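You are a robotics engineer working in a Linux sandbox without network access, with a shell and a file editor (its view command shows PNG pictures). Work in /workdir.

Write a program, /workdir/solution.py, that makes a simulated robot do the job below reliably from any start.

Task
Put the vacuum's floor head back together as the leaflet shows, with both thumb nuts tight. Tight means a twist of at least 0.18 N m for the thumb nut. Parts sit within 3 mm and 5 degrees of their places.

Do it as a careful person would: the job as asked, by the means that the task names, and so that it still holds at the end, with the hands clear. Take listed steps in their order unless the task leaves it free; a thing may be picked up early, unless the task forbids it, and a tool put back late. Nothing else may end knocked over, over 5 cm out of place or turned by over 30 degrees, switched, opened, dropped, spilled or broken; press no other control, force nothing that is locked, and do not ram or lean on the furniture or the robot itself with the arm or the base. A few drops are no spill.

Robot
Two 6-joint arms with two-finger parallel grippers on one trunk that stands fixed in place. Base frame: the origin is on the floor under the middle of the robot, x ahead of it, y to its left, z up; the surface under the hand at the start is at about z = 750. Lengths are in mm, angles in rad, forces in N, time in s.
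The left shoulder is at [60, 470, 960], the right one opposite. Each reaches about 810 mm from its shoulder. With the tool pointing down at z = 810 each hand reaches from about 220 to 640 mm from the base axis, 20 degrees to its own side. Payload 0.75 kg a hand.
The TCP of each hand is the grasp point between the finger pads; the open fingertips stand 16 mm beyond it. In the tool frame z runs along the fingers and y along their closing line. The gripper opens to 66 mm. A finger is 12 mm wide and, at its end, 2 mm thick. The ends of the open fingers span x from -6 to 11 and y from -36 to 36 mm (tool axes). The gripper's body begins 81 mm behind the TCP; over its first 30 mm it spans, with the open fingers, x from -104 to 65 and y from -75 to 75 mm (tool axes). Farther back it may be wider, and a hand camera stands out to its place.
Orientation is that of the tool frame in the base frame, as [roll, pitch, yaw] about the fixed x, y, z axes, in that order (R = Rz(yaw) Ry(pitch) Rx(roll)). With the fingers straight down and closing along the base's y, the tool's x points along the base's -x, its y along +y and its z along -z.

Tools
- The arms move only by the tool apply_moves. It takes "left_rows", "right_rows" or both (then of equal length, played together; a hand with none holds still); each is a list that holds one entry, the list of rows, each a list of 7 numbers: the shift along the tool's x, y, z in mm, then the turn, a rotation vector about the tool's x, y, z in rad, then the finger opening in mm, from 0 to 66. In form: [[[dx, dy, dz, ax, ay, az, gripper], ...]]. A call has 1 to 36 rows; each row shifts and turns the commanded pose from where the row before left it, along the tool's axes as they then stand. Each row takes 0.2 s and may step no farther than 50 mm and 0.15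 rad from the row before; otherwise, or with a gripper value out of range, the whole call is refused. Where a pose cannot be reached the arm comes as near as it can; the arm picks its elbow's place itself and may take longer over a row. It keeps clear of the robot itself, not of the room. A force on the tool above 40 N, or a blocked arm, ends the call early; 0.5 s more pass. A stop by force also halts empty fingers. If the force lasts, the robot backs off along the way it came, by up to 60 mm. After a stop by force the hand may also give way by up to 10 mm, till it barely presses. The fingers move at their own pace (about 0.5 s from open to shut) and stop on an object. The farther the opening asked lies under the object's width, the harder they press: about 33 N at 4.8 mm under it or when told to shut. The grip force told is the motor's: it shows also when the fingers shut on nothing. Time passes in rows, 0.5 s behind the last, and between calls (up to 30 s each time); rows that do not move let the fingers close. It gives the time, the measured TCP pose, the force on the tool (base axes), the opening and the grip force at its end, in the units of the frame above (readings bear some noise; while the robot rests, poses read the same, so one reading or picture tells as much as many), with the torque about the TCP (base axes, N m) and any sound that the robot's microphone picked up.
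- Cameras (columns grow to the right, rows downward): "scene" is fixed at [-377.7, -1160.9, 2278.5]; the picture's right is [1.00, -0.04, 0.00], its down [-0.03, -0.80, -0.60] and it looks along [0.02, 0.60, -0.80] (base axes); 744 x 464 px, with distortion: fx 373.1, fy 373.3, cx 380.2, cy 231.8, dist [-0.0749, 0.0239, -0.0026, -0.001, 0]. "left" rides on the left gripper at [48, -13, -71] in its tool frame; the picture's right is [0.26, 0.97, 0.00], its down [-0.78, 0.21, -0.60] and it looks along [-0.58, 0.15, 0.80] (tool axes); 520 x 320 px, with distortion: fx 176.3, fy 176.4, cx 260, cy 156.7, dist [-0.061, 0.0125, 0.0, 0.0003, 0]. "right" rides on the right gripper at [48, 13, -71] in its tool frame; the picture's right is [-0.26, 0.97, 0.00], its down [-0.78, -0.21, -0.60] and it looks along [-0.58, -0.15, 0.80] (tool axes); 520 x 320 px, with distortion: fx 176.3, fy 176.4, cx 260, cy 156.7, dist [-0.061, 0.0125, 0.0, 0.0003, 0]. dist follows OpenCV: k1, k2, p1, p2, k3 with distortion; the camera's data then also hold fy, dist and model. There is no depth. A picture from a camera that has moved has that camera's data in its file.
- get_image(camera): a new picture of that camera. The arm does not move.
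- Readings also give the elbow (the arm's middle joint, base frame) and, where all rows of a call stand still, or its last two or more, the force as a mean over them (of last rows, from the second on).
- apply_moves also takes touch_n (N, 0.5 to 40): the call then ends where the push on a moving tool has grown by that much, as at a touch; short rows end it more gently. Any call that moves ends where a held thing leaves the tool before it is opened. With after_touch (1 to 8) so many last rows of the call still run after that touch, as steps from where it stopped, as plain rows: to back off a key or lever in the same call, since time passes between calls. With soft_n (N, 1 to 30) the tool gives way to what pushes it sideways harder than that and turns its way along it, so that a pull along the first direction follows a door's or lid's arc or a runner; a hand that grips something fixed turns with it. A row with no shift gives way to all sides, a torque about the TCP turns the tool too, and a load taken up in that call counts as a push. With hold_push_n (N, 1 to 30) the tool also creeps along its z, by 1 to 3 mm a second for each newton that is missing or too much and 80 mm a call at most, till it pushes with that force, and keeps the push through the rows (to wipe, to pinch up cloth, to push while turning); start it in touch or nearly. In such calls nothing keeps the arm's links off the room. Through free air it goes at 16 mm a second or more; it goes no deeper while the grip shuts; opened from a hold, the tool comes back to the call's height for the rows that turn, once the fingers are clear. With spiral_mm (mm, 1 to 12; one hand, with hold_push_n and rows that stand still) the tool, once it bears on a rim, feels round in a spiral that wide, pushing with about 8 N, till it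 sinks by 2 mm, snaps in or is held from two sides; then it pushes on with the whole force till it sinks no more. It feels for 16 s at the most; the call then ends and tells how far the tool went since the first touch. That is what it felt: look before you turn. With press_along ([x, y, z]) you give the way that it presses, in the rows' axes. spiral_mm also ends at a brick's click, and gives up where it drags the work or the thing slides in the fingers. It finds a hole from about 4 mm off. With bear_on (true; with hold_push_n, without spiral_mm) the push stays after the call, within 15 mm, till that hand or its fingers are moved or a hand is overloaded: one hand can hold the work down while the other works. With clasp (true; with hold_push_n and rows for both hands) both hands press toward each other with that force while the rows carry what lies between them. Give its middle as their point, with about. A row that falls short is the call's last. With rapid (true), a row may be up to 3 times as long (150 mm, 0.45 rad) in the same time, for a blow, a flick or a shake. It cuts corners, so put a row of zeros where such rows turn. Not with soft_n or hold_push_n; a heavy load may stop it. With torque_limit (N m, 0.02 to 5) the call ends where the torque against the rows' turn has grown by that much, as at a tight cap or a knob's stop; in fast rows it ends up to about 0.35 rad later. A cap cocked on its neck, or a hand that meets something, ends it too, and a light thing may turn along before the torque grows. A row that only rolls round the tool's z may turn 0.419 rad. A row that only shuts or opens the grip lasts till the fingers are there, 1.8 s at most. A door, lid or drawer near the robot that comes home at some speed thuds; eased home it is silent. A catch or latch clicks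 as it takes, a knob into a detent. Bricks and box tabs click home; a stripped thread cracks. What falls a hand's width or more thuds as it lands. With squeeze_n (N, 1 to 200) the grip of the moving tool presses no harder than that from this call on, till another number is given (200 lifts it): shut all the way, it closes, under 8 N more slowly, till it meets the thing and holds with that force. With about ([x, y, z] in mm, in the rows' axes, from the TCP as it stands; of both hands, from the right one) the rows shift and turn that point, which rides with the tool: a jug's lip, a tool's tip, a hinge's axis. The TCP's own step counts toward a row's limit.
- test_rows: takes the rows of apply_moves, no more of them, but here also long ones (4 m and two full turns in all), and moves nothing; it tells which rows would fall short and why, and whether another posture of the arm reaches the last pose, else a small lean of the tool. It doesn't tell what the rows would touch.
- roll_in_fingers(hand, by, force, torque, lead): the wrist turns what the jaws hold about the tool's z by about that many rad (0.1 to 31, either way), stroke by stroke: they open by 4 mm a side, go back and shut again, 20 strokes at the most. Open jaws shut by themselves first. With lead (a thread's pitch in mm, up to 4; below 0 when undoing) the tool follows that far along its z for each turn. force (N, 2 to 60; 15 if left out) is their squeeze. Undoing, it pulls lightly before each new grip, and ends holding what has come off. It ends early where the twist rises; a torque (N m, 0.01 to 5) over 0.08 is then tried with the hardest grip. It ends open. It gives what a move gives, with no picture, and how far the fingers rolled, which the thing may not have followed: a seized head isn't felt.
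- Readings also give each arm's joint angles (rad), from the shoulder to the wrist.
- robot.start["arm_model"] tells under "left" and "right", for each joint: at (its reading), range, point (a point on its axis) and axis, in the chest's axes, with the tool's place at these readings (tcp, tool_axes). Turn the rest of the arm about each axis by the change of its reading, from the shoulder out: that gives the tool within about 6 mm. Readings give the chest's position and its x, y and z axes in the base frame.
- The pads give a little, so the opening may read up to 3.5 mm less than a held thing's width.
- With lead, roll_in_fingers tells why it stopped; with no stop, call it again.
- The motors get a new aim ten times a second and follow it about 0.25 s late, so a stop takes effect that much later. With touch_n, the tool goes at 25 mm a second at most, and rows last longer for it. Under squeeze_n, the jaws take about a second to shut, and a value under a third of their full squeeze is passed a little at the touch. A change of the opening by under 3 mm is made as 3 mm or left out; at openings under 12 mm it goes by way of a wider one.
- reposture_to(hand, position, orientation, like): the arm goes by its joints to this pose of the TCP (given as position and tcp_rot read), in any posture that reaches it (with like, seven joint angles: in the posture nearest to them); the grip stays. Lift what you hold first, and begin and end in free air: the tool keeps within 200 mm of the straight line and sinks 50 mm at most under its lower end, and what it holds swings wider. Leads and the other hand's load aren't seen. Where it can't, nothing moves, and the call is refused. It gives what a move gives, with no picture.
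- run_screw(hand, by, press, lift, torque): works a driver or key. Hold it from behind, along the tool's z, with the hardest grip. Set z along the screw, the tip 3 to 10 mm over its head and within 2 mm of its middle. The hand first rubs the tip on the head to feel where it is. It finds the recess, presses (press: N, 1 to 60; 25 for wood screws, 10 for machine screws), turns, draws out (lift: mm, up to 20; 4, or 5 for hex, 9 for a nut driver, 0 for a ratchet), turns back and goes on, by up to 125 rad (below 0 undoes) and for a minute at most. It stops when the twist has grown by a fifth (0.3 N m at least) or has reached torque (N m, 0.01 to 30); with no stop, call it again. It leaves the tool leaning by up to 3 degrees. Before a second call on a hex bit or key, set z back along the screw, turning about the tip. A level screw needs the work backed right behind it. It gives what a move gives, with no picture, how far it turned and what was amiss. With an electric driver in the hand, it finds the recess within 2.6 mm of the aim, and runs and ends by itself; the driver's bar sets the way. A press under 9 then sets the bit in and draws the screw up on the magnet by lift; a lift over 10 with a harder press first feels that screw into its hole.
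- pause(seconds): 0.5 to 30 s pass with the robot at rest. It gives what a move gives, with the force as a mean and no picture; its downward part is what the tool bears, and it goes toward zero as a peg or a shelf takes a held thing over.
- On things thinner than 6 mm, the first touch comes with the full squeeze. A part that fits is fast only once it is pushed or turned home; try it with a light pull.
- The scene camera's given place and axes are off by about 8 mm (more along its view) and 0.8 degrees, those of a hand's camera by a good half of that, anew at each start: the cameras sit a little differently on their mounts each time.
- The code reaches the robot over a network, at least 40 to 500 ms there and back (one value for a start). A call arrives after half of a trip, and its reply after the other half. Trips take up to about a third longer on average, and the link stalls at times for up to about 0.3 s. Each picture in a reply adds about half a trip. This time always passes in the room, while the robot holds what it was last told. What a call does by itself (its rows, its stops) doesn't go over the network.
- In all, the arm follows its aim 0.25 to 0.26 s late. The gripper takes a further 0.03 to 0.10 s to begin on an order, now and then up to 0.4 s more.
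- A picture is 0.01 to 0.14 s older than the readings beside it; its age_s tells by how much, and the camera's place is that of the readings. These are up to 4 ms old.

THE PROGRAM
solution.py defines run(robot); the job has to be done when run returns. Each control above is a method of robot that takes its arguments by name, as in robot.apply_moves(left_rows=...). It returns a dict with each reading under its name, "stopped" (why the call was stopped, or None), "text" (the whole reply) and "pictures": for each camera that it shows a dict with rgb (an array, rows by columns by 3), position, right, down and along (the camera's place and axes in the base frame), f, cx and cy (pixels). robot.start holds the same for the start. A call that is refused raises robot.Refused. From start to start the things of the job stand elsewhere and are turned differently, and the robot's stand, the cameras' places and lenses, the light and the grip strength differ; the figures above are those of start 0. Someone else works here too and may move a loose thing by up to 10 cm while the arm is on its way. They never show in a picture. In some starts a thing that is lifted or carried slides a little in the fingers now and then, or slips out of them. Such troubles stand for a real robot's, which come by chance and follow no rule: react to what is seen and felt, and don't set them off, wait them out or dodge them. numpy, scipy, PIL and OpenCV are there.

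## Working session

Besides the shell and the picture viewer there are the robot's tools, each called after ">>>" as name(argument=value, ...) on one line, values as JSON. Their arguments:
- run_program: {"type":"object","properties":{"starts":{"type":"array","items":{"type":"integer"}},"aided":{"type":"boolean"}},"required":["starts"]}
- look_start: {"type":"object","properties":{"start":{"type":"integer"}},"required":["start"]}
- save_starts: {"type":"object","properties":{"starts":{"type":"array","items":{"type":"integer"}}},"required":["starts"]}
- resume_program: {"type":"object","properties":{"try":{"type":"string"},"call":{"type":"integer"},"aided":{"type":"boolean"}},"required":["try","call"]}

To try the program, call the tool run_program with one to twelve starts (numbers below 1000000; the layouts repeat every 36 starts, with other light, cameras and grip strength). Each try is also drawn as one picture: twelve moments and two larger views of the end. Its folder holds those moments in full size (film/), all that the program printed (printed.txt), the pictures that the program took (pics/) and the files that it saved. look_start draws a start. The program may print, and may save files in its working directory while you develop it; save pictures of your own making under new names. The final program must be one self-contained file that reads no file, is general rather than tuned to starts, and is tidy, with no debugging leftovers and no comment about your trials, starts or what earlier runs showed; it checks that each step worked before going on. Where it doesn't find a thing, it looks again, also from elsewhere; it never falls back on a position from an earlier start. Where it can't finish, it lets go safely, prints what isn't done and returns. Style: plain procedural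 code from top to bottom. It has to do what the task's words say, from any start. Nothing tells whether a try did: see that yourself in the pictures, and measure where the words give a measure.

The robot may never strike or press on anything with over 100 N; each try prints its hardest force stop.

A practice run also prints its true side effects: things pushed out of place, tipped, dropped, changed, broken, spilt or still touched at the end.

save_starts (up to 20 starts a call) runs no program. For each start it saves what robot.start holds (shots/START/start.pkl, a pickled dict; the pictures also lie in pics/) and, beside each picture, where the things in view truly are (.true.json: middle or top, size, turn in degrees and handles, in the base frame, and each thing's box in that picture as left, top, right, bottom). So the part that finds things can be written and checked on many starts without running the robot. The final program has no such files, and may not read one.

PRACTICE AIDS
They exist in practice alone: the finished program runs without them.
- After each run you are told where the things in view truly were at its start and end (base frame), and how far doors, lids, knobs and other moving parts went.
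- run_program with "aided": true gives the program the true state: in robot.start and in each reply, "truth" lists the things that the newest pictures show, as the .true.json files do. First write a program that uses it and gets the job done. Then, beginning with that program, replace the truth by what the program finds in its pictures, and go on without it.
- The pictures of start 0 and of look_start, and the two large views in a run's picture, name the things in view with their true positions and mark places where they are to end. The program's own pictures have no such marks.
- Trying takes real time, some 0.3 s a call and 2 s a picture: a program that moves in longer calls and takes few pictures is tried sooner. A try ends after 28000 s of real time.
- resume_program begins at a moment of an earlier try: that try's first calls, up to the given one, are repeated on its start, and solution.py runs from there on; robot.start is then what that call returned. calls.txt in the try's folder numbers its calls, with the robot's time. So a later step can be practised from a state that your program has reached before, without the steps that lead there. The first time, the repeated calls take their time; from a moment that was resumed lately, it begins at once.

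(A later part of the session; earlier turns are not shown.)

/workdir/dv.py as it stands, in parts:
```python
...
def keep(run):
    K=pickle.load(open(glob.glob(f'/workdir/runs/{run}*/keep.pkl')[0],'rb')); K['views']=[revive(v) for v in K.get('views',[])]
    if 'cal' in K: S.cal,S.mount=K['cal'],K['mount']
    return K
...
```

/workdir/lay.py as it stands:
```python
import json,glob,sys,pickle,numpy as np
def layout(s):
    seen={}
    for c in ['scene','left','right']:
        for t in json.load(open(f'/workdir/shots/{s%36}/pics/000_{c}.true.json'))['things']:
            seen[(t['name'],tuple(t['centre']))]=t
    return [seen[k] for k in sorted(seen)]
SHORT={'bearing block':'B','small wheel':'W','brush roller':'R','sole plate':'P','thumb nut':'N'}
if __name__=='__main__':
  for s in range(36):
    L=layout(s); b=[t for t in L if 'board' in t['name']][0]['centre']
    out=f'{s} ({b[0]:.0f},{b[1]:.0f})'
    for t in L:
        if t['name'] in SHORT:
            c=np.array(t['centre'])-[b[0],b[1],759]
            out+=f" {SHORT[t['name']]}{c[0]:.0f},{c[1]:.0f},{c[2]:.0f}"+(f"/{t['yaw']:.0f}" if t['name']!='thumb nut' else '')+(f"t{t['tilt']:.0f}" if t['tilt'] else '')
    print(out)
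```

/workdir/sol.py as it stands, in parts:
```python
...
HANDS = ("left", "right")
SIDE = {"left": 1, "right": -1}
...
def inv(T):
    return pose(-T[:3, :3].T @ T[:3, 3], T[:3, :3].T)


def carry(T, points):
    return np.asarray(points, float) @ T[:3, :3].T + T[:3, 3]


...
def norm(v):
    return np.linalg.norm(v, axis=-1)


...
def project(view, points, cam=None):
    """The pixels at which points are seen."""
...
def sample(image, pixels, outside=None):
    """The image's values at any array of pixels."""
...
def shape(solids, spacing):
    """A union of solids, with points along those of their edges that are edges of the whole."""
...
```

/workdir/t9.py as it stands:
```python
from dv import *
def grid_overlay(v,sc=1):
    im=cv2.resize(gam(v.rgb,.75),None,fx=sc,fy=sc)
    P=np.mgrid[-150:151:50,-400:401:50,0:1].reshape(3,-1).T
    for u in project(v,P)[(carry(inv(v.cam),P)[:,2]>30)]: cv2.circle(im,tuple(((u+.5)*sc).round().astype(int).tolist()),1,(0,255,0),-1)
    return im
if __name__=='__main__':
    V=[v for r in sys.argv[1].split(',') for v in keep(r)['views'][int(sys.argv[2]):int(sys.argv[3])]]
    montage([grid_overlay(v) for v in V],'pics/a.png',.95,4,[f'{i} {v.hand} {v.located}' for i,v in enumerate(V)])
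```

View /workdir/pics/a.png

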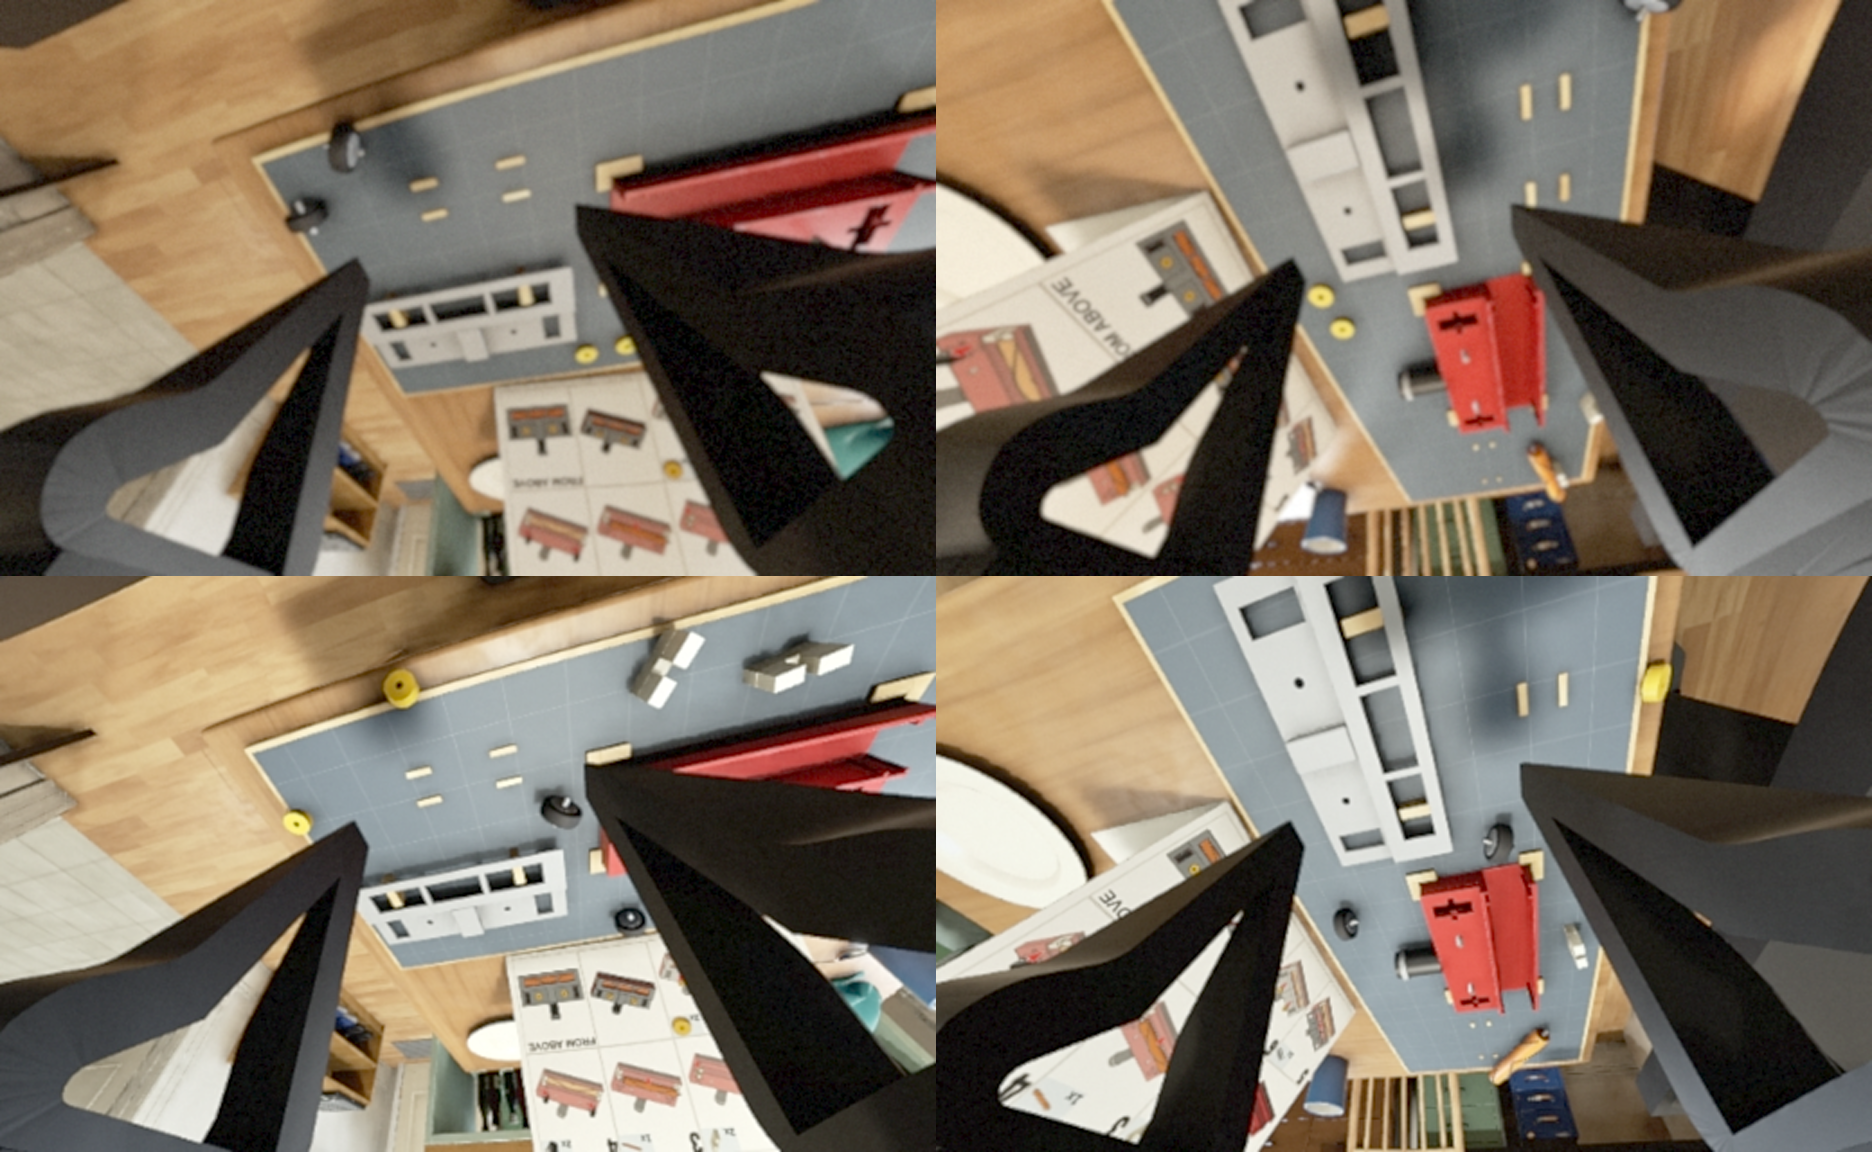

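```bash
cd /workdir; python t9.py 045_start38 0 16
```

```text
(no output)
```

View /workdir/pics/a.png

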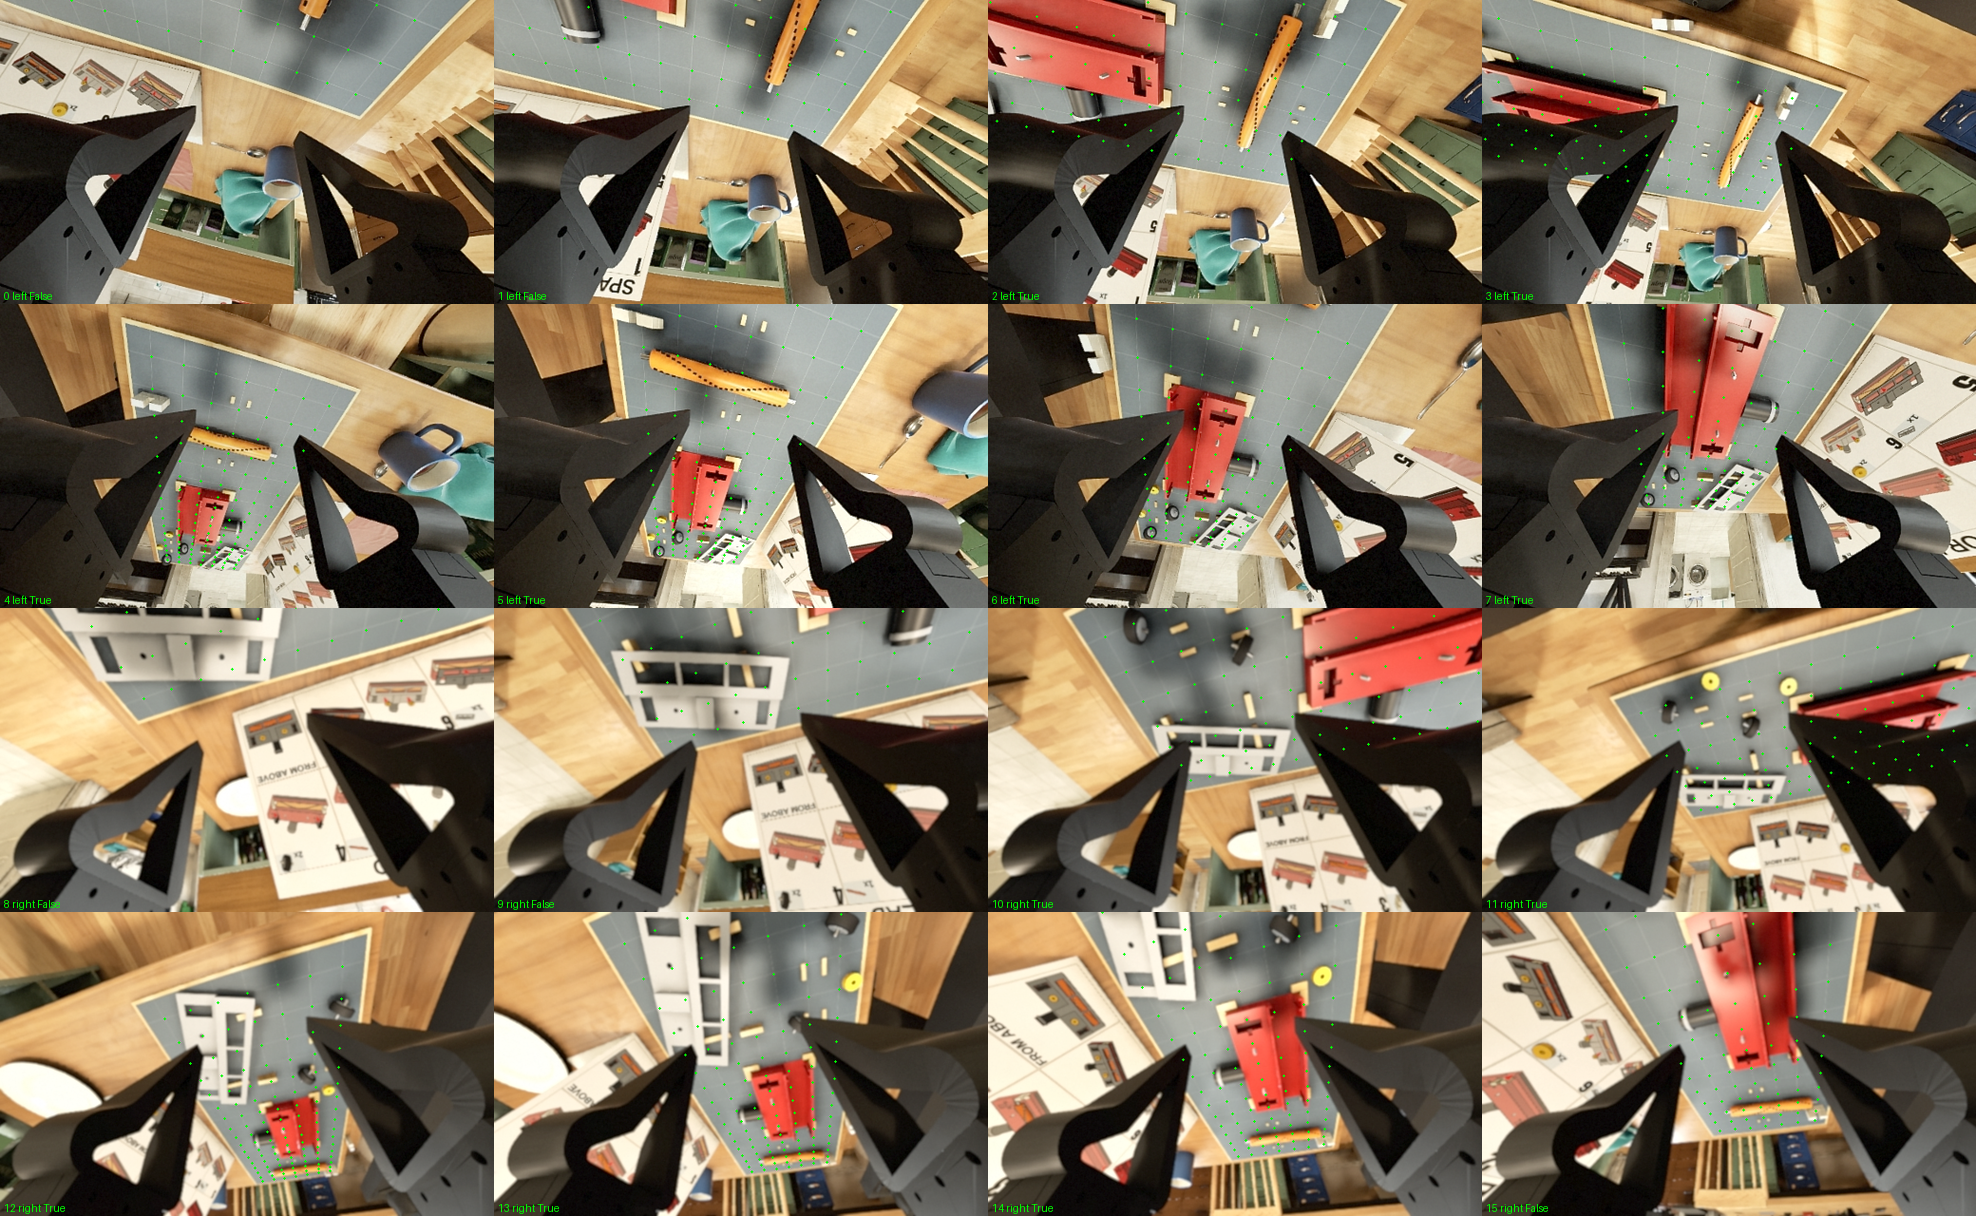

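>>> run_program(starts=[48,49,50,51,52,53,54,55,56,57,58,59], aided=true)

```text
start 48: the program ran to its end; ended at 90 s after 44 calls; force stops 0; side effects: none; picture: runs/046_start48/film.png
truly, at the start (base frame, mm): bearing block middle [357.0, 337.0, 777.0], turned 61.0 degrees; small wheel middle [341.0, 140.0, 779.0], turned -123.0 degrees; bearing block middle [313.0, 197.0, 777.0], turned -72.0 degrees; small wheel middle [394.0, -88.0, 779.0], turned -122.0 degrees; brush roller middle [538.0, 452.0, 775.0], turned -173.0 degrees; sole plate middle [617.0, -257.0, 769.0], turned -10.0 degrees; thumb nut middle [355.0, -222.0, 765.0], turned -15.0 degrees; thumb nut middle [396.0, -143.0, 765.0], turned -20.0 degrees; floor head housing middle [484.0, 100.0, 781.0], turned -90.0 degrees; vacuum repair board middle [485.0, 100.0, 764.0], turned -90.0 degrees
truly, at the end (base frame, mm): bearing block middle [357.0, 337.0, 777.0], turned 61.0 degrees; small wheel middle [341.0, 140.0, 779.0], turned -123.0 degrees; bearing block middle [313.0, 197.0, 777.0], turned -72.0 degrees; small wheel middle [394.0, -88.0, 779.0], turned -122.0 degrees; brush roller middle [538.0, 452.0, 775.0], turned -173.0 degrees; sole plate middle [617.0, -257.0, 769.0], turned -10.0 degrees; thumb nut middle [355.0, -222.0, 765.0], turned -15.0 degrees; thumb nut middle [396.0, -143.0, 765.0], turned -20.0 degrees; floor head housing middle [484.0, 100.0, 781.0], turned -90.0 degrees; vacuum repair board middle [485.0, 100.0, 764.0], turned -90.0 degrees; floor head leaflet middle [780.0, 50.0, 883.0], turned -90.0 degrees
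left [489.96 113.63 757.55   0.02] [-3.69  1.76  8.5  83.52  7.63 -9.79] [10.27 -1.89 -2.5 ] 01111111
right [481.53 101.88 757.7    0.  ] [ 11.03   9.04 -13.82 -19.6   27.21  38.64] [-0.68 -4.82  9.52] 0111111101111110

start 49: the program ran to its end; ended at 88 s after 44 calls; force stops 0; side effects: none; picture: runs/046_start49/film.png
truly, at the start (base frame, mm): bearing block middle [321.0, 227.0, 777.0], turned 107.0 degrees; small wheel middle [433.0, -138.0, 779.0], turned 176.0 degrees; bearing block middle [363.0, 122.0, 777.0], turned -180.0 degrees; small wheel middle [417.0, -313.0, 779.0], turned 0.0 degrees; brush roller middle [583.0, 351.0, 775.0], turned -156.0 degrees; sole plate middle [530.0, -245.0, 774.0], turned -90.0 degrees; thumb nut middle [330.0, -396.0, 761.0], turned 163.0 degrees; thumb nut middle [304.0, -98.0, 765.0], turned 82.0 degrees; floor head housing middle [484.0, 50.0, 781.0], turned -90.0 degrees; vacuum repair board middle [485.0, 50.0, 764.0], turned -90.0 degrees
truly, at the end (base frame, mm): bearing block middle [321.0, 227.0, 777.0], turned 107.0 degrees; small wheel middle [433.0, -138.0, 779.0], turned 176.0 degrees; bearing block middle [363.0, 122.0, 777.0], turned -180.0 degrees; small wheel middle [417.0, -313.0, 779.0], turned 0.0 degrees; brush roller middle [583.0, 351.0, 775.0], turned -156.0 degrees; sole plate middle [530.0, -245.0, 774.0], turned -90.0 degrees; thumb nut middle [330.0, -396.0, 761.0], turned 163.0 degrees; thumb nut middle [304.0, -98.0, 765.0], turned 82.0 degrees; floor head housing middle [484.0, 50.0, 781.0], turned -90.0 degrees; vacuum repair board middle [485.0, 50.0, 764.0], turned -90.0 degrees; floor head leaflet middle [799.0, -35.0, 883.0], turned -93.0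 degrees
left [494.28  50.52 758.04   0.  ] [  1.14  -2.49   9.11  -1.53 -55.72  37.22] [-1.36 -2.03  8.58] 00111111
right [488.95  46.18 758.36  -0.01] [-11.56   1.84  -7.99   1.53  19.29  39.24] [-1.86 -2.73  1.93] 0011111111111111

start 50: the program ran to its end; ended at 89 s after 44 calls; force stops 0; side effects: none; picture: runs/046_start50/film.png
truly, at the start (base frame, mm): bearing block middle [346.0, 176.0, 777.0], turned 82.0 degrees; small wheel middle [387.0, -381.0, 779.0], turned 153.0 degrees; bearing block middle [392.0, 240.0, 777.0], turned -177.0 degrees; small wheel middle [373.0, -29.0, 779.0], turned 179.0 degrees; brush roller middle [667.0, 386.0, 775.0], turned 106.0 degrees; sole plate middle [580.0, -245.0, 774.0], turned -90.0 degrees; thumb nut middle [468.0, -144.0, 765.0], turned 108.0 degrees; thumb nut middle [686.0, -183.0, 765.0], turned -128.0 degrees; floor head housing middle [533.0, 50.0, 781.0], turned -90.0 degrees; vacuum repair board middle [535.0, 50.0, 764.0], turned -90.0 degrees
truly, at the end (base frame, mm): bearing block middle [346.0, 176.0, 777.0], turned 82.0 degrees; small wheel middle [387.0, -381.0, 779.0], turned 153.0 degrees; bearing block middle [392.0, 240.0, 777.0], turned -177.0 degrees; small wheel middle [373.0, -29.0, 779.0], turned 179.0 degrees; brush roller middle [667.0, 386.0, 775.0], turned 106.0 degrees; sole plate middle [580.0, -245.0, 774.0], turned -90.0 degrees; thumb nut middle [468.0, -144.0, 765.0], turned 108.0 degrees; thumb nut middle [686.0, -183.0, 765.0], turned -128.0 degrees; floor head housing middle [533.0, 50.0, 781.0], turned -90.0 degrees; vacuum repair board middle [535.0, 50.0, 764.0], turned -90.0 degrees; floor head leaflet middle [848.0, -18.0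, 883.0], turned -91.0 degrees
left [522.46  44.27 756.66  -0.  ] [  5.88  -8.23  16.29 -41.35  29.92  -4.12] [ 3.76  1.46 -2.97] 00111111
right [534.31  58.51 759.19   0.02] [ 32.81   5.31  -8.19 -40.46 -37.27 -37.31] [-0.42 -4.3   9.54] 0011111101011101

start 51: the program ran to its end; ended at 91 s after 44 calls; force stops 0; side effects: none; picture: runs/046_start51/film.png
truly, at the start (base frame, mm): bearing block middle [348.0, 2.0, 777.0], turned -127.0 degrees; small wheel middle [425.0, -340.0, 779.0], turned -9.0 degrees; bearing block middle [303.0, 176.0, 777.0], turned 27.0 degrees; small wheel middle [380.0, -468.0, 779.0], turned -83.0 degrees; brush roller middle [561.0, 275.0, 775.0], turned 131.0 degrees; sole plate middle [530.0, -345.0, 774.0], turned -90.0 degrees; thumb nut middle [341.0, -324.0, 765.0], turned 75.0 degrees; thumb nut middle [306.0, -167.0, 765.0], turned 80.0 degrees; floor head housing middle [484.0, -50.0, 781.0], turned -90.0 degrees; vacuum repair board middle [485.0, -50.0, 764.0], turned -90.0 degrees
truly, at the end (base frame, mm): bearing block middle [348.0, 2.0, 777.0], turned -127.0 degrees; small wheel middle [425.0, -340.0, 779.0], turned -9.0 degrees; bearing block middle [303.0, 176.0, 777.0], turned 27.0 degrees; small wheel middle [380.0, -468.0, 779.0], turned -83.0 degrees; brush roller middle [561.0, 275.0, 775.0], turned 131.0 degrees; sole plate middle [530.0, -345.0, 774.0], turned -90.0 degrees; thumb nut middle [341.0, -324.0, 765.0], turned 75.0 degrees; floor head housing middle [484.0, -50.0, 781.0], turned -90.0 degrees; vacuum repair board middle [485.0, -50.0, 764.0], turned -90.0 degrees; floor head leaflet middle [802.0, -104.0, 883.0], turned -89.0 degrees
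left [504.92 -44.29 759.19  -0.09] [ 24.02  -6.54 -12.57  48.26 -19.81 -22.31] [-0.73  4.96  6.48] 00000000
right [505.97 -45.23 759.12  -0.07] [-34.19  -0.09 -11.77  88.53  -8.51  42.61] [1.   0.19 0.1 ] 0000000000000000

start 52: the program ran to its end; ended at 93 s after 44 calls; force stops 0; side effects: none; picture: runs/046_start52/film.png
truly, at the start (base frame, mm): bearing block middle [315.0, 3.0, 777.0], turned 179.0 degrees; small wheel middle [301.0, 87.0, 779.0], turned -58.0 degrees; bearing block middle [376.0, 221.0, 777.0], turned -50.0 degrees; small wheel middle [306.0, -292.0, 779.0], turned -2.0 degrees; brush roller middle [583.0, 457.0, 775.0], turned 119.0 degrees; sole plate middle [572.0, -290.0, 774.0], turned -94.0 degrees; thumb nut middle [366.0, -286.0, 765.0], turned 83.0 degrees; thumb nut middle [304.0, -193.0, 765.0], turned 162.0 degrees; floor head housing middle [483.0, 50.0, 781.0], turned -90.0 degrees; vacuum repair board middle [485.0, 50.0, 764.0], turned -90.0 degrees
truly, at the end (base frame, mm): bearing block middle [315.0, 3.0, 777.0], turned 179.0 degrees; small wheel middle [301.0, 87.0, 779.0], turned -58.0 degrees; bearing block middle [376.0, 221.0, 777.0], turned -50.0 degrees; small wheel middle [306.0, -292.0, 779.0], turned -2.0 degrees; brush roller middle [583.0, 457.0, 775.0], turned 119.0 degrees; sole plate middle [572.0, -290.0, 774.0], turned -94.0 degrees; thumb nut middle [366.0, -286.0, 765.0], turned 83.0 degrees; floor head housing middle [483.0, 50.0, 781.0], turned -90.0 degrees; vacuum repair board middle [485.0, 50.0, 764.0], turned -90.0 degrees; floor head leaflet middle [795.0, -15.0, 883.0], turned -93.0 degrees
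left [493.11  51.87 758.16   0.01] [  6.37  -1.4    4.55  -5.71 -31.87  26.03] [ 3.56  1.88 -1.23] 00111110
right [491.89  50.4  757.24   0.01] [ 29.03  10.51 -15.1  -72.95 -35.64  68.85] [-7.52 -1.5  -0.66] 0011111011111110

start 53: the program ran to its end; ended at 80 s after 44 calls; force stops 0; side effects: none; picture: runs/046_start53/film.png
truly, at the start (base frame, mm): bearing block middle [403.0, 13.0, 777.0], turned -155.0 degrees; small wheel middle [428.0, 151.0, 779.0], turned 42.0 degrees; bearing block middle [471.0, 277.0, 777.0], turned -16.0 degrees; small wheel middle [412.0, -268.0, 779.0], turned -6.0 degrees; brush roller middle [624.0, 402.0, 775.0], turned -18.0 degrees; sole plate middle [630.0, -195.0, 774.0], turned -90.0 degrees; thumb nut middle [499.0, -236.0, 765.0], turned 73.0 degrees; thumb nut middle [719.0, -157.0, 765.0], turned 109.0 degrees; floor head housing middle [584.0, 100.0, 781.0], turned -90.0 degrees; vacuum repair board middle [585.0, 100.0, 764.0], turned -90.0 degrees
truly, at the end (base frame, mm): bearing block middle [403.0, 13.0, 777.0], turned -155.0 degrees; small wheel middle [428.0, 151.0, 779.0], turned 42.0 degrees; bearing block middle [471.0, 277.0, 777.0], turned -16.0 degrees; small wheel middle [412.0, -268.0, 779.0], turned -6.0 degrees; brush roller middle [624.0, 402.0, 775.0], turned -18.0 degrees; sole plate middle [630.0, -195.0, 774.0], turned -90.0 degrees; thumb nut middle [499.0, -236.0, 765.0], turned 73.0 degrees; thumb nut middle [719.0, -157.0, 765.0], turned 109.0 degrees; floor head housing middle [584.0, 100.0, 781.0], turned -90.0 degrees; vacuum repair board middle [585.0, 100.0, 764.0], turned -90.0 degrees; floor head leaflet middle [895.0, 40.0, 883.0], turned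 -87.0 degrees
left [572.81  82.59 761.04  -0.03] [-24.11 -10.27   8.31 -25.09  -8.2   85.92] [-4.08  1.8   7.77] 01101110
right [583.91 100.04 764.24  -0.  ] [-6.36 -7.25 -4.65  5.51 25.74 57.86] [-0.58 -0.14  4.16] 0110111011111101

start 54: the program ran to its end; ended at 78 s after 44 calls; force stops 0; side effects: none; picture: runs/046_start54/film.png
truly, at the start (base frame, mm): bearing block middle [351.0, 33.0, 777.0], turned -64.0 degrees; small wheel middle [364.0, -233.0, 779.0], turned -1.0 degrees; bearing block middle [361.0, 181.0, 777.0], turned 85.0 degrees; small wheel middle [432.0, -258.0, 779.0], turned 160.0 degrees; brush roller middle [534.0, 277.0, 775.0], turned -17.0 degrees; sole plate middle [582.0, -351.0, 775.0], turned -82.0 degrees; thumb nut middle [289.0, -246.0, 762.0], turned -64.0 degrees; thumb nut middle [289.0, -105.0, 761.0], turned 104.0 degrees; floor head housing middle [484.0, -50.0, 781.0], turned -90.0 degrees; vacuum repair board middle [485.0, -50.0, 764.0], turned -90.0 degrees
truly, at the end (base frame, mm): bearing block middle [351.0, 33.0, 777.0], turned -64.0 degrees; small wheel middle [364.0, -233.0, 779.0], turned -1.0 degrees; bearing block middle [361.0, 181.0, 777.0], turned 85.0 degrees; small wheel middle [432.0, -258.0, 779.0], turned 160.0 degrees; brush roller middle [534.0, 277.0, 775.0], turned -17.0 degrees; sole plate middle [582.0, -351.0, 775.0], turned -82.0 degrees; thumb nut middle [289.0, -246.0, 762.0], turned -64.0 degrees; thumb nut middle [289.0, -105.0, 761.0], turned 104.0 degrees; floor head housing middle [484.0, -50.0, 781.0], turned -90.0 degrees; vacuum repair board middle [485.0, -50.0, 764.0], turned -90.0 degrees; floor head leaflet middle [801.0, -105.0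, 883.0], turned -92.0 degrees
left [489.95 -47.9  758.07   0.  ] [ -9.34  -3.45   7.11  35.49 -29.49  28.76] [ 3.33  5.09 -0.76] 00111100
right [488.24 -50.06 759.42  -0.  ] [ 18.29  -2.34   0.77 -38.3   -9.31  47.63] [ 8.92  1.59 -1.01] 0011110000110101

start 55: the program ran to its end; ended at 81 s after 44 calls; force stops 0; side effects: none; picture: runs/046_start55/film.png
truly, at the start (base frame, mm): bearing block middle [349.0, 130.0, 777.0], turned -32.0 degrees; small wheel middle [346.0, -160.0, 779.0], turned 38.0 degrees; bearing block middle [305.0, 218.0, 777.0], turned 121.0 degrees; small wheel middle [429.0, -365.0, 779.0], turned -95.0 degrees; brush roller middle [572.0, 226.0, 775.0], turned 24.0 degrees; sole plate middle [530.0, -345.0, 774.0], turned -90.0 degrees; thumb nut middle [328.0, -321.0, 765.0], turned -4.0 degrees; thumb nut middle [347.0, -445.0, 765.0], turned 81.0 degrees; floor head housing middle [484.0, -50.0, 781.0], turned -90.0 degrees; vacuum repair board middle [485.0, -50.0, 764.0], turned -90.0 degrees
truly, at the end (base frame, mm): small wheel middle [346.0, -160.0, 779.0], turned 38.0 degrees; bearing block middle [305.0, 218.0, 777.0], turned 121.0 degrees; small wheel middle [429.0, -365.0, 779.0], turned -95.0 degrees; brush roller middle [572.0, 226.0, 775.0], turned 24.0 degrees; sole plate middle [530.0, -345.0, 774.0], turned -90.0 degrees; thumb nut middle [328.0, -321.0, 765.0], turned -4.0 degrees; thumb nut middle [347.0, -445.0, 765.0], turned 81.0 degrees; floor head housing middle [484.0, -50.0, 781.0], turned -90.0 degrees; vacuum repair board middle [485.0, -50.0, 764.0], turned -90.0 degrees; floor head leaflet middle [797.0, -100.0, 883.0], turned -91.0 degrees
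left [487.28 -46.   757.95   0.01] [  1.8    4.16  -7.09  21.28  22.06 -35.38] [-1.32 -1.88  0.64] 00111110
right [483.02 -48.05 759.27   0.  ] [-14.93  -1.73  -5.04  47.99  15.49 -16.47] [ 8.04  0.45 -6.9 ] 0011111001111111

start 56: the program ran to its end; ended at 91 s after 44 calls; force stops 0; side effects: none; picture: runs/046_start56/film.png
truly, at the start (base frame, mm): bearing block middle [377.0, 129.0, 777.0], turned 123.0 degrees; small wheel middle [361.0, -443.0, 779.0], turned -146.0 degrees; bearing block middle [401.0, 255.0, 777.0], turned 2.0 degrees; small wheel middle [457.0, -345.0, 779.0], turned -90.0 degrees; brush roller middle [537.0, 311.0, 777.0], turned 112.0 degrees; sole plate middle [580.0, -345.0, 774.0], turned -90.0 degrees; thumb nut middle [389.0, -373.0, 765.0], turned -90.0 degrees; thumb nut middle [689.0, -182.0, 765.0], turned 99.0 degrees; floor head housing middle [534.0, -50.0, 781.0], turned -90.0 degrees; vacuum repair board middle [535.0, -50.0, 764.0], turned -90.0 degrees
truly, at the end (base frame, mm): bearing block middle [377.0, 129.0, 777.0], turned 123.0 degrees; small wheel middle [361.0, -443.0, 779.0], turned -146.0 degrees; bearing block middle [401.0, 255.0, 777.0], turned 2.0 degrees; small wheel middle [457.0, -345.0, 779.0], turned -90.0 degrees; brush roller middle [537.0, 311.0, 777.0], turned 112.0 degrees; sole plate middle [580.0, -345.0, 774.0], turned -90.0 degrees; thumb nut middle [389.0, -373.0, 765.0], turned -90.0 degrees; thumb nut middle [689.0, -182.0, 765.0], turned 99.0 degrees; floor head housing middle [534.0, -50.0, 781.0], turned -90.0 degrees; vacuum repair board middle [535.0, -50.0, 764.0], turned -90.0 degrees; floor head leaflet middle [844.0, -151.0, 883.0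], turned -90.0 degrees
left [542.66 -42.27 757.99   0.02] [-1.44  0.94  1.62 45.97 -3.08 10.3 ] [ 3.38 -0.79 -5.47] 00111111
right [534.77 -49.61 757.09  -0.  ] [-10.9    2.71  -2.81  29.53  -1.19 -20.86] [-1.32  3.01 -2.11] 0011111111111111

start 57: the program ran to its end; ended at 79 s after 44 calls; force stops 0; side effects: none; picture: runs/046_start57/film.png
truly, at the start (base frame, mm): bearing block middle [350.0, -60.0, 777.0], turned -160.0 degrees; small wheel middle [471.0, -221.0, 779.0], turned -14.0 degrees; bearing block middle [378.0, 74.0, 777.0], turned -155.0 degrees; small wheel middle [348.0, -163.0, 779.0], turned -116.0 degrees; brush roller middle [601.0, 292.0, 775.0], turned -170.0 degrees; sole plate middle [639.0, -322.0, 774.0], turned 88.0 degrees; thumb nut middle [416.0, -484.0, 765.0], turned -115.0 degrees; thumb nut middle [364.0, -465.0, 765.0], turned 159.0 degrees; floor head housing middle [534.0, -50.0, 781.0], turned -90.0 degrees; vacuum repair board middle [535.0, -50.0, 764.0], turned -90.0 degrees
truly, at the end (base frame, mm): bearing block middle [350.0, -60.0, 777.0], turned -160.0 degrees; small wheel middle [471.0, -221.0, 779.0], turned -14.0 degrees; bearing block middle [378.0, 74.0, 777.0], turned -155.0 degrees; small wheel middle [348.0, -163.0, 779.0], turned -116.0 degrees; brush roller middle [601.0, 292.0, 775.0], turned -170.0 degrees; sole plate middle [639.0, -322.0, 774.0], turned 88.0 degrees; thumb nut middle [416.0, -484.0, 765.0], turned -115.0 degrees; thumb nut middle [364.0, -465.0, 765.0], turned 159.0 degrees; floor head housing middle [534.0, -50.0, 781.0], turned -90.0 degrees; vacuum repair board middle [535.0, -50.0, 764.0], turned -90.0 degrees; floor head leaflet middle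 [853.0, -127.0, 883.0], turned -88.0 degrees
left [528.83 -55.6  757.11  -0.  ] [ -1.58  -3.01   6.79 -23.5    5.16  25.48] [ 2.13 -0.58 -3.05] 00111111
right [535.71 -48.65 757.75   0.01] [ 11.23  -0.5    1.91 -19.28 -16.89  30.98] [-3.17  5.01  3.52] 0011111111111111

start 58: the program ran to its end; ended at 83 s after 44 calls; force stops 0; side effects: none; picture: runs/046_start58/film.png
truly, at the start (base frame, mm): bearing block middle [322.0, 105.0, 777.0], turned -163.0 degrees; small wheel middle [335.0, -377.0, 779.0], turned 41.0 degrees; bearing block middle [319.0, 231.0, 777.0], turned 104.0 degrees; small wheel middle [406.0, -357.0, 779.0], turned -172.0 degrees; brush roller middle [418.0, 284.0, 775.0], turned 76.0 degrees; sole plate middle [530.0, -345.0, 774.0], turned -90.0 degrees; thumb nut middle [424.0, -245.0, 765.0], turned 179.0 degrees; thumb nut middle [317.0, -310.0, 765.0], turned 33.0 degrees; floor head housing middle [484.0, -50.0, 781.0], turned -90.0 degrees; vacuum repair board middle [485.0, -50.0, 764.0], turned -90.0 degrees
truly, at the end (base frame, mm): small wheel middle [335.0, -377.0, 779.0], turned 41.0 degrees; bearing block middle [319.0, 231.0, 777.0], turned 104.0 degrees; small wheel middle [406.0, -357.0, 779.0], turned -172.0 degrees; brush roller middle [418.0, 284.0, 775.0], turned 76.0 degrees; sole plate middle [530.0, -345.0, 774.0], turned -90.0 degrees; thumb nut middle [424.0, -245.0, 765.0], turned 179.0 degrees; thumb nut middle [317.0, -310.0, 765.0], turned 33.0 degrees; floor head housing middle [484.0, -50.0, 781.0], turned -90.0 degrees; vacuum repair board middle [485.0, -50.0, 764.0], turned -90.0 degrees; floor head leaflet middle [797.0, -103.0, 883.0], turned -85.0 degrees
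left [484.08 -49.94 758.91   0.  ] [  6.7   -2.99   9.14 -12.42   4.58  -1.27] [-7.17 -2.97  8.07] 00111111
right [479.47 -52.99 759.33  -0.01] [  7.96   6.04 -13.21 -36.68  64.57 -21.35] [ 0.12 -1.48 -1.  ] 0011111101111111

start 59: the program ran to its end; ended at 79 s after 44 calls; force stops 0; side effects: none; picture: runs/046_start59/film.png
truly, at the start (base frame, mm): bearing block middle [408.0, 288.0, 777.0], turned -173.0 degrees; small wheel middle [380.0, -18.0, 779.0], turned -3.0 degrees; bearing block middle [360.0, 288.0, 777.0], turned 54.0 degrees; small wheel middle [383.0, -316.0, 779.0], turned 47.0 degrees; brush roller middle [557.0, 131.0, 775.0], turned 11.0 degrees; sole plate middle [580.0, -345.0, 774.0], turned -90.0 degrees; thumb nut middle [454.0, -230.0, 765.0], turned 16.0 degrees; thumb nut middle [663.0, -127.0, 765.0], turned -162.0 degrees; floor head housing middle [534.0, -50.0, 781.0], turned -90.0 degrees; vacuum repair board middle [535.0, -50.0, 764.0], turned -90.0 degrees
truly, at the end (base frame, mm): bearing block middle [408.0, 288.0, 777.0], turned -173.0 degrees; small wheel middle [380.0, -18.0, 779.0], turned -3.0 degrees; bearing block middle [360.0, 288.0, 777.0], turned 54.0 degrees; small wheel middle [383.0, -316.0, 779.0], turned 47.0 degrees; brush roller middle [557.0, 131.0, 775.0], turned 11.0 degrees; sole plate middle [580.0, -345.0, 774.0], turned -90.0 degrees; thumb nut middle [454.0, -230.0, 765.0], turned 16.0 degrees; thumb nut middle [663.0, -127.0, 765.0], turned -162.0 degrees; floor head housing middle [534.0, -50.0, 781.0], turned -90.0 degrees; vacuum repair board middle [535.0, -50.0, 764.0], turned -90.0 degrees; floor head leaflet middle [852.0, -128.0, 883.0], turned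 -93.0 degrees
left [532.8  -48.49 758.82   0.  ] [-1.67 -3.5   7.57 13.62 12.78  6.78] [ 1.73 -7.47 -5.77] 00111111
right [540.89 -40.45 759.05   0.02] [  6.58  -1.53  -2.22  30.6  -55.34 -46.42] [ 0.08 -0.33  3.25] 0011111110111110
```

```bash
cd /workdir; cat > t16.py <<'E'
from dv import *
def rect(v,x0,x1,y0,y1,z=0,sc=4):
    P=np.mgrid[x0:x1:1/sc,y0:y1:1/sc].transpose(1,2,0); P=np.dstack([P,np.full(P.shape[:2],z)])
    return sample(v.rgb*v.free[...,None],project(v,P),0)
if __name__=='__main__':
  for run in ('045_start38','046_start56','046_start49','046_start58'):
    K=keep(run)
    for i,v in enumerate(K['views']):
        if not v.located: continue
        out=[]
        for name,axis,sg,lim,span in (('near',0,-1,190,440),('far',0,1,190,440),('left',1,1,440,190),('right',1,-1,440,190)):
            t=np.arange(-span+20,span-20,4.); s=np.arange(-16,8,.25)
            P=np.zeros((len(t),len(s),3)); P[...,axis]=sg*(lim+s); P[...,1-axis]=t[:,None]
            px=project(v,P); ok=(sample(v.free,px,0).min(1)>.99)&(norm(P[:,0]-v.cam[:3,3])<300)&(carry(inv(v.cam),P[:,0])[:,2]>30)
            if ok.sum()<15: continue
            c=np.median(sample(v.rgb,px)[ok],0); w=c[:,0]-c[:,2]; L=c.mean(1)
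            e=lambda a:s[1:][np.convolve(np.diff(a),np.ones(5),'same').argmax()]-.125
            out.append(f'{name} {e(w):.1f} {e(L):.1f} out {e(-L):.1f} cam {sg*v.cam[axis,3]-lim:.0f}')
        print(run[-2:],i,' | '.join(out))
E
python t16.py
```

```text
38 2 
38 3 near -5.6 -5.6 out -0.4 cam 29
38 4 left -5.4 -5.6 out 0.4 cam 27
38 5 
38 6 
38 7 
38 10 
38 11 near -6.6 -6.1 out -0.4 cam 30
38 12 right -6.4 -5.4 out 0.6 cam 27
38 13 
38 14 
56 2 
56 3 near -5.6 -6.1 out -0.1 cam 29
56 4 left -6.4 -5.9 out 0.1 cam 27
56 5 
56 6 
56 7 
56 8 far -5.4 -5.9 out -0.9 cam -143
56 9 
56 10 
56 11 near -6.4 -5.9 out -0.4 cam 30
56 12 right -5.4 -5.4 out 0.4 cam 27
56 13 
56 14 
56 15 
49 2 
49 3 near -5.9 -5.9 out -0.1 cam 31
49 4 left -5.9 -5.6 out -0.1 cam 28
49 5 
49 6 
49 7 
49 8 far -5.6 -5.9 out -0.6 cam -137
49 9 
49 10 
49 11 near -5.9 -5.9 out -0.4 cam 33
49 12 right -5.1 -5.1 out 0.6 cam 32
49 13 
49 14 
49 15 
58 2 
58 3 near -5.4 -5.6 out -0.4 cam 26
58 4 left -5.1 -5.6 out 0.1 cam 24
58 5 
58 6 
58 7 
58 9 
58 10 
58 11 near -6.4 -6.1 out -0.1 cam 29
58 12 right -5.6 -5.9 out 0.1 cam 29
58 13 
58 14 
58 15 
```

```bash
cd /workdir; cat > t17.py <<'E'
from dv import *
runs=sorted(glob.glob('runs/04[56]_start*'))
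for r in runs:
    K=keep(r[5:]); out=[]
    for h in HANDS:
        M=[];B=[];Tb=[];Rd=[]
        for v in K['views']:
            if v.hand!=h or not v.located: continue
            def at(P):
                px=project(v,P); ok=(sample(v.free,px,0)>.99)&(carry(inv(v.cam),P)[:,2]>30)&(norm(P-v.cam[:3,3])<330); return sample(v.rgb,px)[ok]
            M+=[at(np.mgrid[-175:176:10,160*SIDE[h]:425*SIDE[h]:10*SIDE[h],0:1].reshape(3,-1).T.astype(float))]
            B+=[at(np.mgrid[-187:188:374,-425:425:5,0:1].reshape(3,-1).T.astype(float))]
            Tb+=[at(np.mgrid[-200:201:400,-425:425:5,-9:-8].reshape(3,-1).T.astype(float))]
            Rd+=[at(np.mgrid[-20:20:5,-40:40:5,30:31].reshape(3,-1).T.astype(float))]
        if not M: continue
        w=lambda c:np.log((c[:,0]+10)/(c[:,2]+10))
        M,B,Tb,Rd=[np.vstack(a) for a in (M,B,Tb,Rd)]
        out.append(f'{h[0]} mat {np.median(M,0).round()} {np.percentile(w(M),[10,50,70])} bord {np.median(w(B)):.2f} tab {np.median(w(Tb)):.2f} red {np.median(Rd,0).round() if len(Rd) else 0}')
    print(r[-2:],' | '.join(out))
E
python t17.py
```

```text
36 l mat [ 96. 103.  97.] [-0.15 -0.07 -0.04] bord 0.53 tab 0.84 red [218.  56.  43.] | r mat [75. 81. 76.] [-0.09  0.01  0.13] bord 0.60 tab 0.81 red [215.  61.  48.]
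37 l mat [108. 113. 107.] [-0.08 -0.02  0.  ] bord 0.45 tab 0.78 red [221.  64.  50.] | r mat [109. 106. 101.] [-0.02  0.09  0.16] bord 0.56 tab 0.84 red [215.  50.  36.]
38 l mat [130. 132. 120.] [-0.05  0.01  0.03] bord 0.43 tab 0.78 red [228.  76.  58.] | r mat [122. 124. 116.] [-0.01  0.06  0.11] bord 0.44 tab 0.71 red [255.  71.  54.]
39 l mat [128. 130. 116.] [-0.04  0.04  0.06] bord 0.46 tab 0.87 red [254.  76.  56.] | r mat [109. 115. 106.] [-0.05  0.04  0.12] bord 0.54 tab 0.79 red [230.  57.  44.]
40 l mat [ 95. 101.  97.] [-0.15 -0.1  -0.08] bord 0.41 tab 0.75 red [189.  56.  46.] | r mat [ 99. 112. 114.] [-0.19 -0.11  0.  ] bord 0.41 tab 0.66 red [225.  63.  54.]
41 l mat [82. 95. 98.] [-0.27 -0.17 -0.15] bord nan tab nan red [205.  48.  37.] | r mat [60. 68. 66.] [-0.18 -0.06  0.09] bord 0.55 tab 0.82 red [199.  58.  51.]
42 l mat [102. 102.  97.] [-0.08  0.    0.07] bord 0.57 tab 0.99 red [254.  58.  43.] | r mat [73. 76. 74.] [-0.12  0.01  0.12] bord 0.60 tab 0.97 red [214.  63.  54.]
43 l mat [110. 118. 121.] [-0.22 -0.13 -0.11] bord 0.44 tab 0.70 red [211.  56.  47.] | r mat [61. 63. 62.] [-0.14 -0.04 -0.01] bord nan tab nan red [163.  38.  30.]
44 l mat [143. 148. 141.] [-0.11 -0.04 -0.02] bord 0.27 tab 0.69 red [255.  81.  65.] | r mat [135. 132. 125.] [0.01 0.07 0.13] bord 0.46 tab 0.79 red 0
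45 l mat [102. 101.  96.] [-0.02  0.05  0.07] bord 0.52 tab 0.87 red [211.  48.  36.] | r mat [100.  93.  89.] [0.03 0.11 0.19] bord 0.61 tab 0.76 red [218.  44.  33.]
46 l mat [113. 112. 101.] [-0.02  0.04  0.05] bord 0.53 tab 0.87 red [216.  53.  40.]
47 l mat [134. 138. 139.] [-0.13 -0.06 -0.05] bord 0.32 tab 0.66 red [232.  62.  51.] | r mat [118. 132. 136.] [-0.13 -0.13 -0.13] bord 0.33 tab nan red [241. 100.  87.]
48 l mat [126. 126. 115.] [-0.06  0.01  0.03] bord 0.32 tab 0.83 red [243.  57.  43.] | r mat [85. 86. 78.] [0.   0.06 0.1 ] bord 0.54 tab 0.77 red [206.  48.  35.]
49 l mat [75. 77. 69.] [0.   0.06 0.08] bord 0.69 tab 0.95 red [177.  37.  25.] | r mat [58. 60. 55.] [-0.    0.07  0.19] bord 0.72 tab 0.97 red [156.  28.  19.]
50 l mat [ 94. 101.  99.] [-0.17 -0.08 -0.04] bord 0.56 tab 0.78 red [208.  51.  39.] | r mat [89. 93. 92.] [-0.08  0.03  0.15] bord 0.62 tab 0.82 red [247.  69.  58.]
51 
52 l mat [88. 87. 82.] [-0.03  0.05  0.07] bord 0.59 tab 0.97 red [211.  48.  35.] | r mat [83. 84. 77.] [-0.02  0.07  0.17] bord 0.70 tab 0.92 red [201.  38.  27.]
53 l mat [117. 133. 143.] [-0.32 -0.22 -0.2 ] bord nan tab nan red [225.  69.  63.] | r mat [113. 123. 129.] [-0.2  -0.11  0.03] bord 0.42 tab 0.74 red [237.  91.  88.]
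54 l mat [ 99. 103. 101.] [-0.13 -0.07 -0.05] bord 0.41 tab 0.74 red [199.  50.  40.] | r mat [73. 81. 80.] [-0.17 -0.08 -0.04] bord 0.44 tab 0.69 red [210.  83.  70.]
55 l mat [126. 128. 125.] [-0.09 -0.03 -0.  ] bord 0.41 tab 0.72 red [238.  69.  55.] | r mat [97. 98. 95.] [-0.04  0.03  0.12] bord 0.47 tab 0.74 red [215.  71.  58.]
56 l mat [97. 95. 88.] [0.   0.06 0.08] bord 0.60 tab 0.88 red [219.  53.  41.] | r mat [79. 79. 75.] [-0.04  0.04  0.14] bord 0.63 tab 0.85 red [195.  49.  37.]
57 l mat [110. 113. 105.] [-0.05  0.02  0.04] bord 0.52 tab 0.85 red [211.  59.  44.] | r mat [91. 89. 80.] [0.03 0.12 0.2 ] bord 0.67 tab 0.94 red [228.  67.  50.]
58 l mat [107. 114. 113.] [-0.13 -0.08 -0.06] bord 0.45 tab 0.71 red [215.  59.  48.] | r mat [85. 90. 90.] [-0.14 -0.05  0.04] bord 0.43 tab 0.60 red [193.  72.  61.]
59 l mat [93. 92. 85.] [-0.01  0.04  0.06] bord 0.59 tab 0.92 red [224.  61.  47.] | r mat [82. 76. 69.] [0.1  0.15 0.25] bord 0.71 tab 1.08 red [202.  34.  22.]
numpy/_core/fromnumeric.py:3860: RuntimeWarning: Mean of empty slice.
  return _methods._mean(a, axis=axis, dtype=dtype,
numpy/_core/_methods.py:144: RuntimeWarning: invalid value encountered in divide
  ret = ret.dtype.type(ret / rcount)
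```

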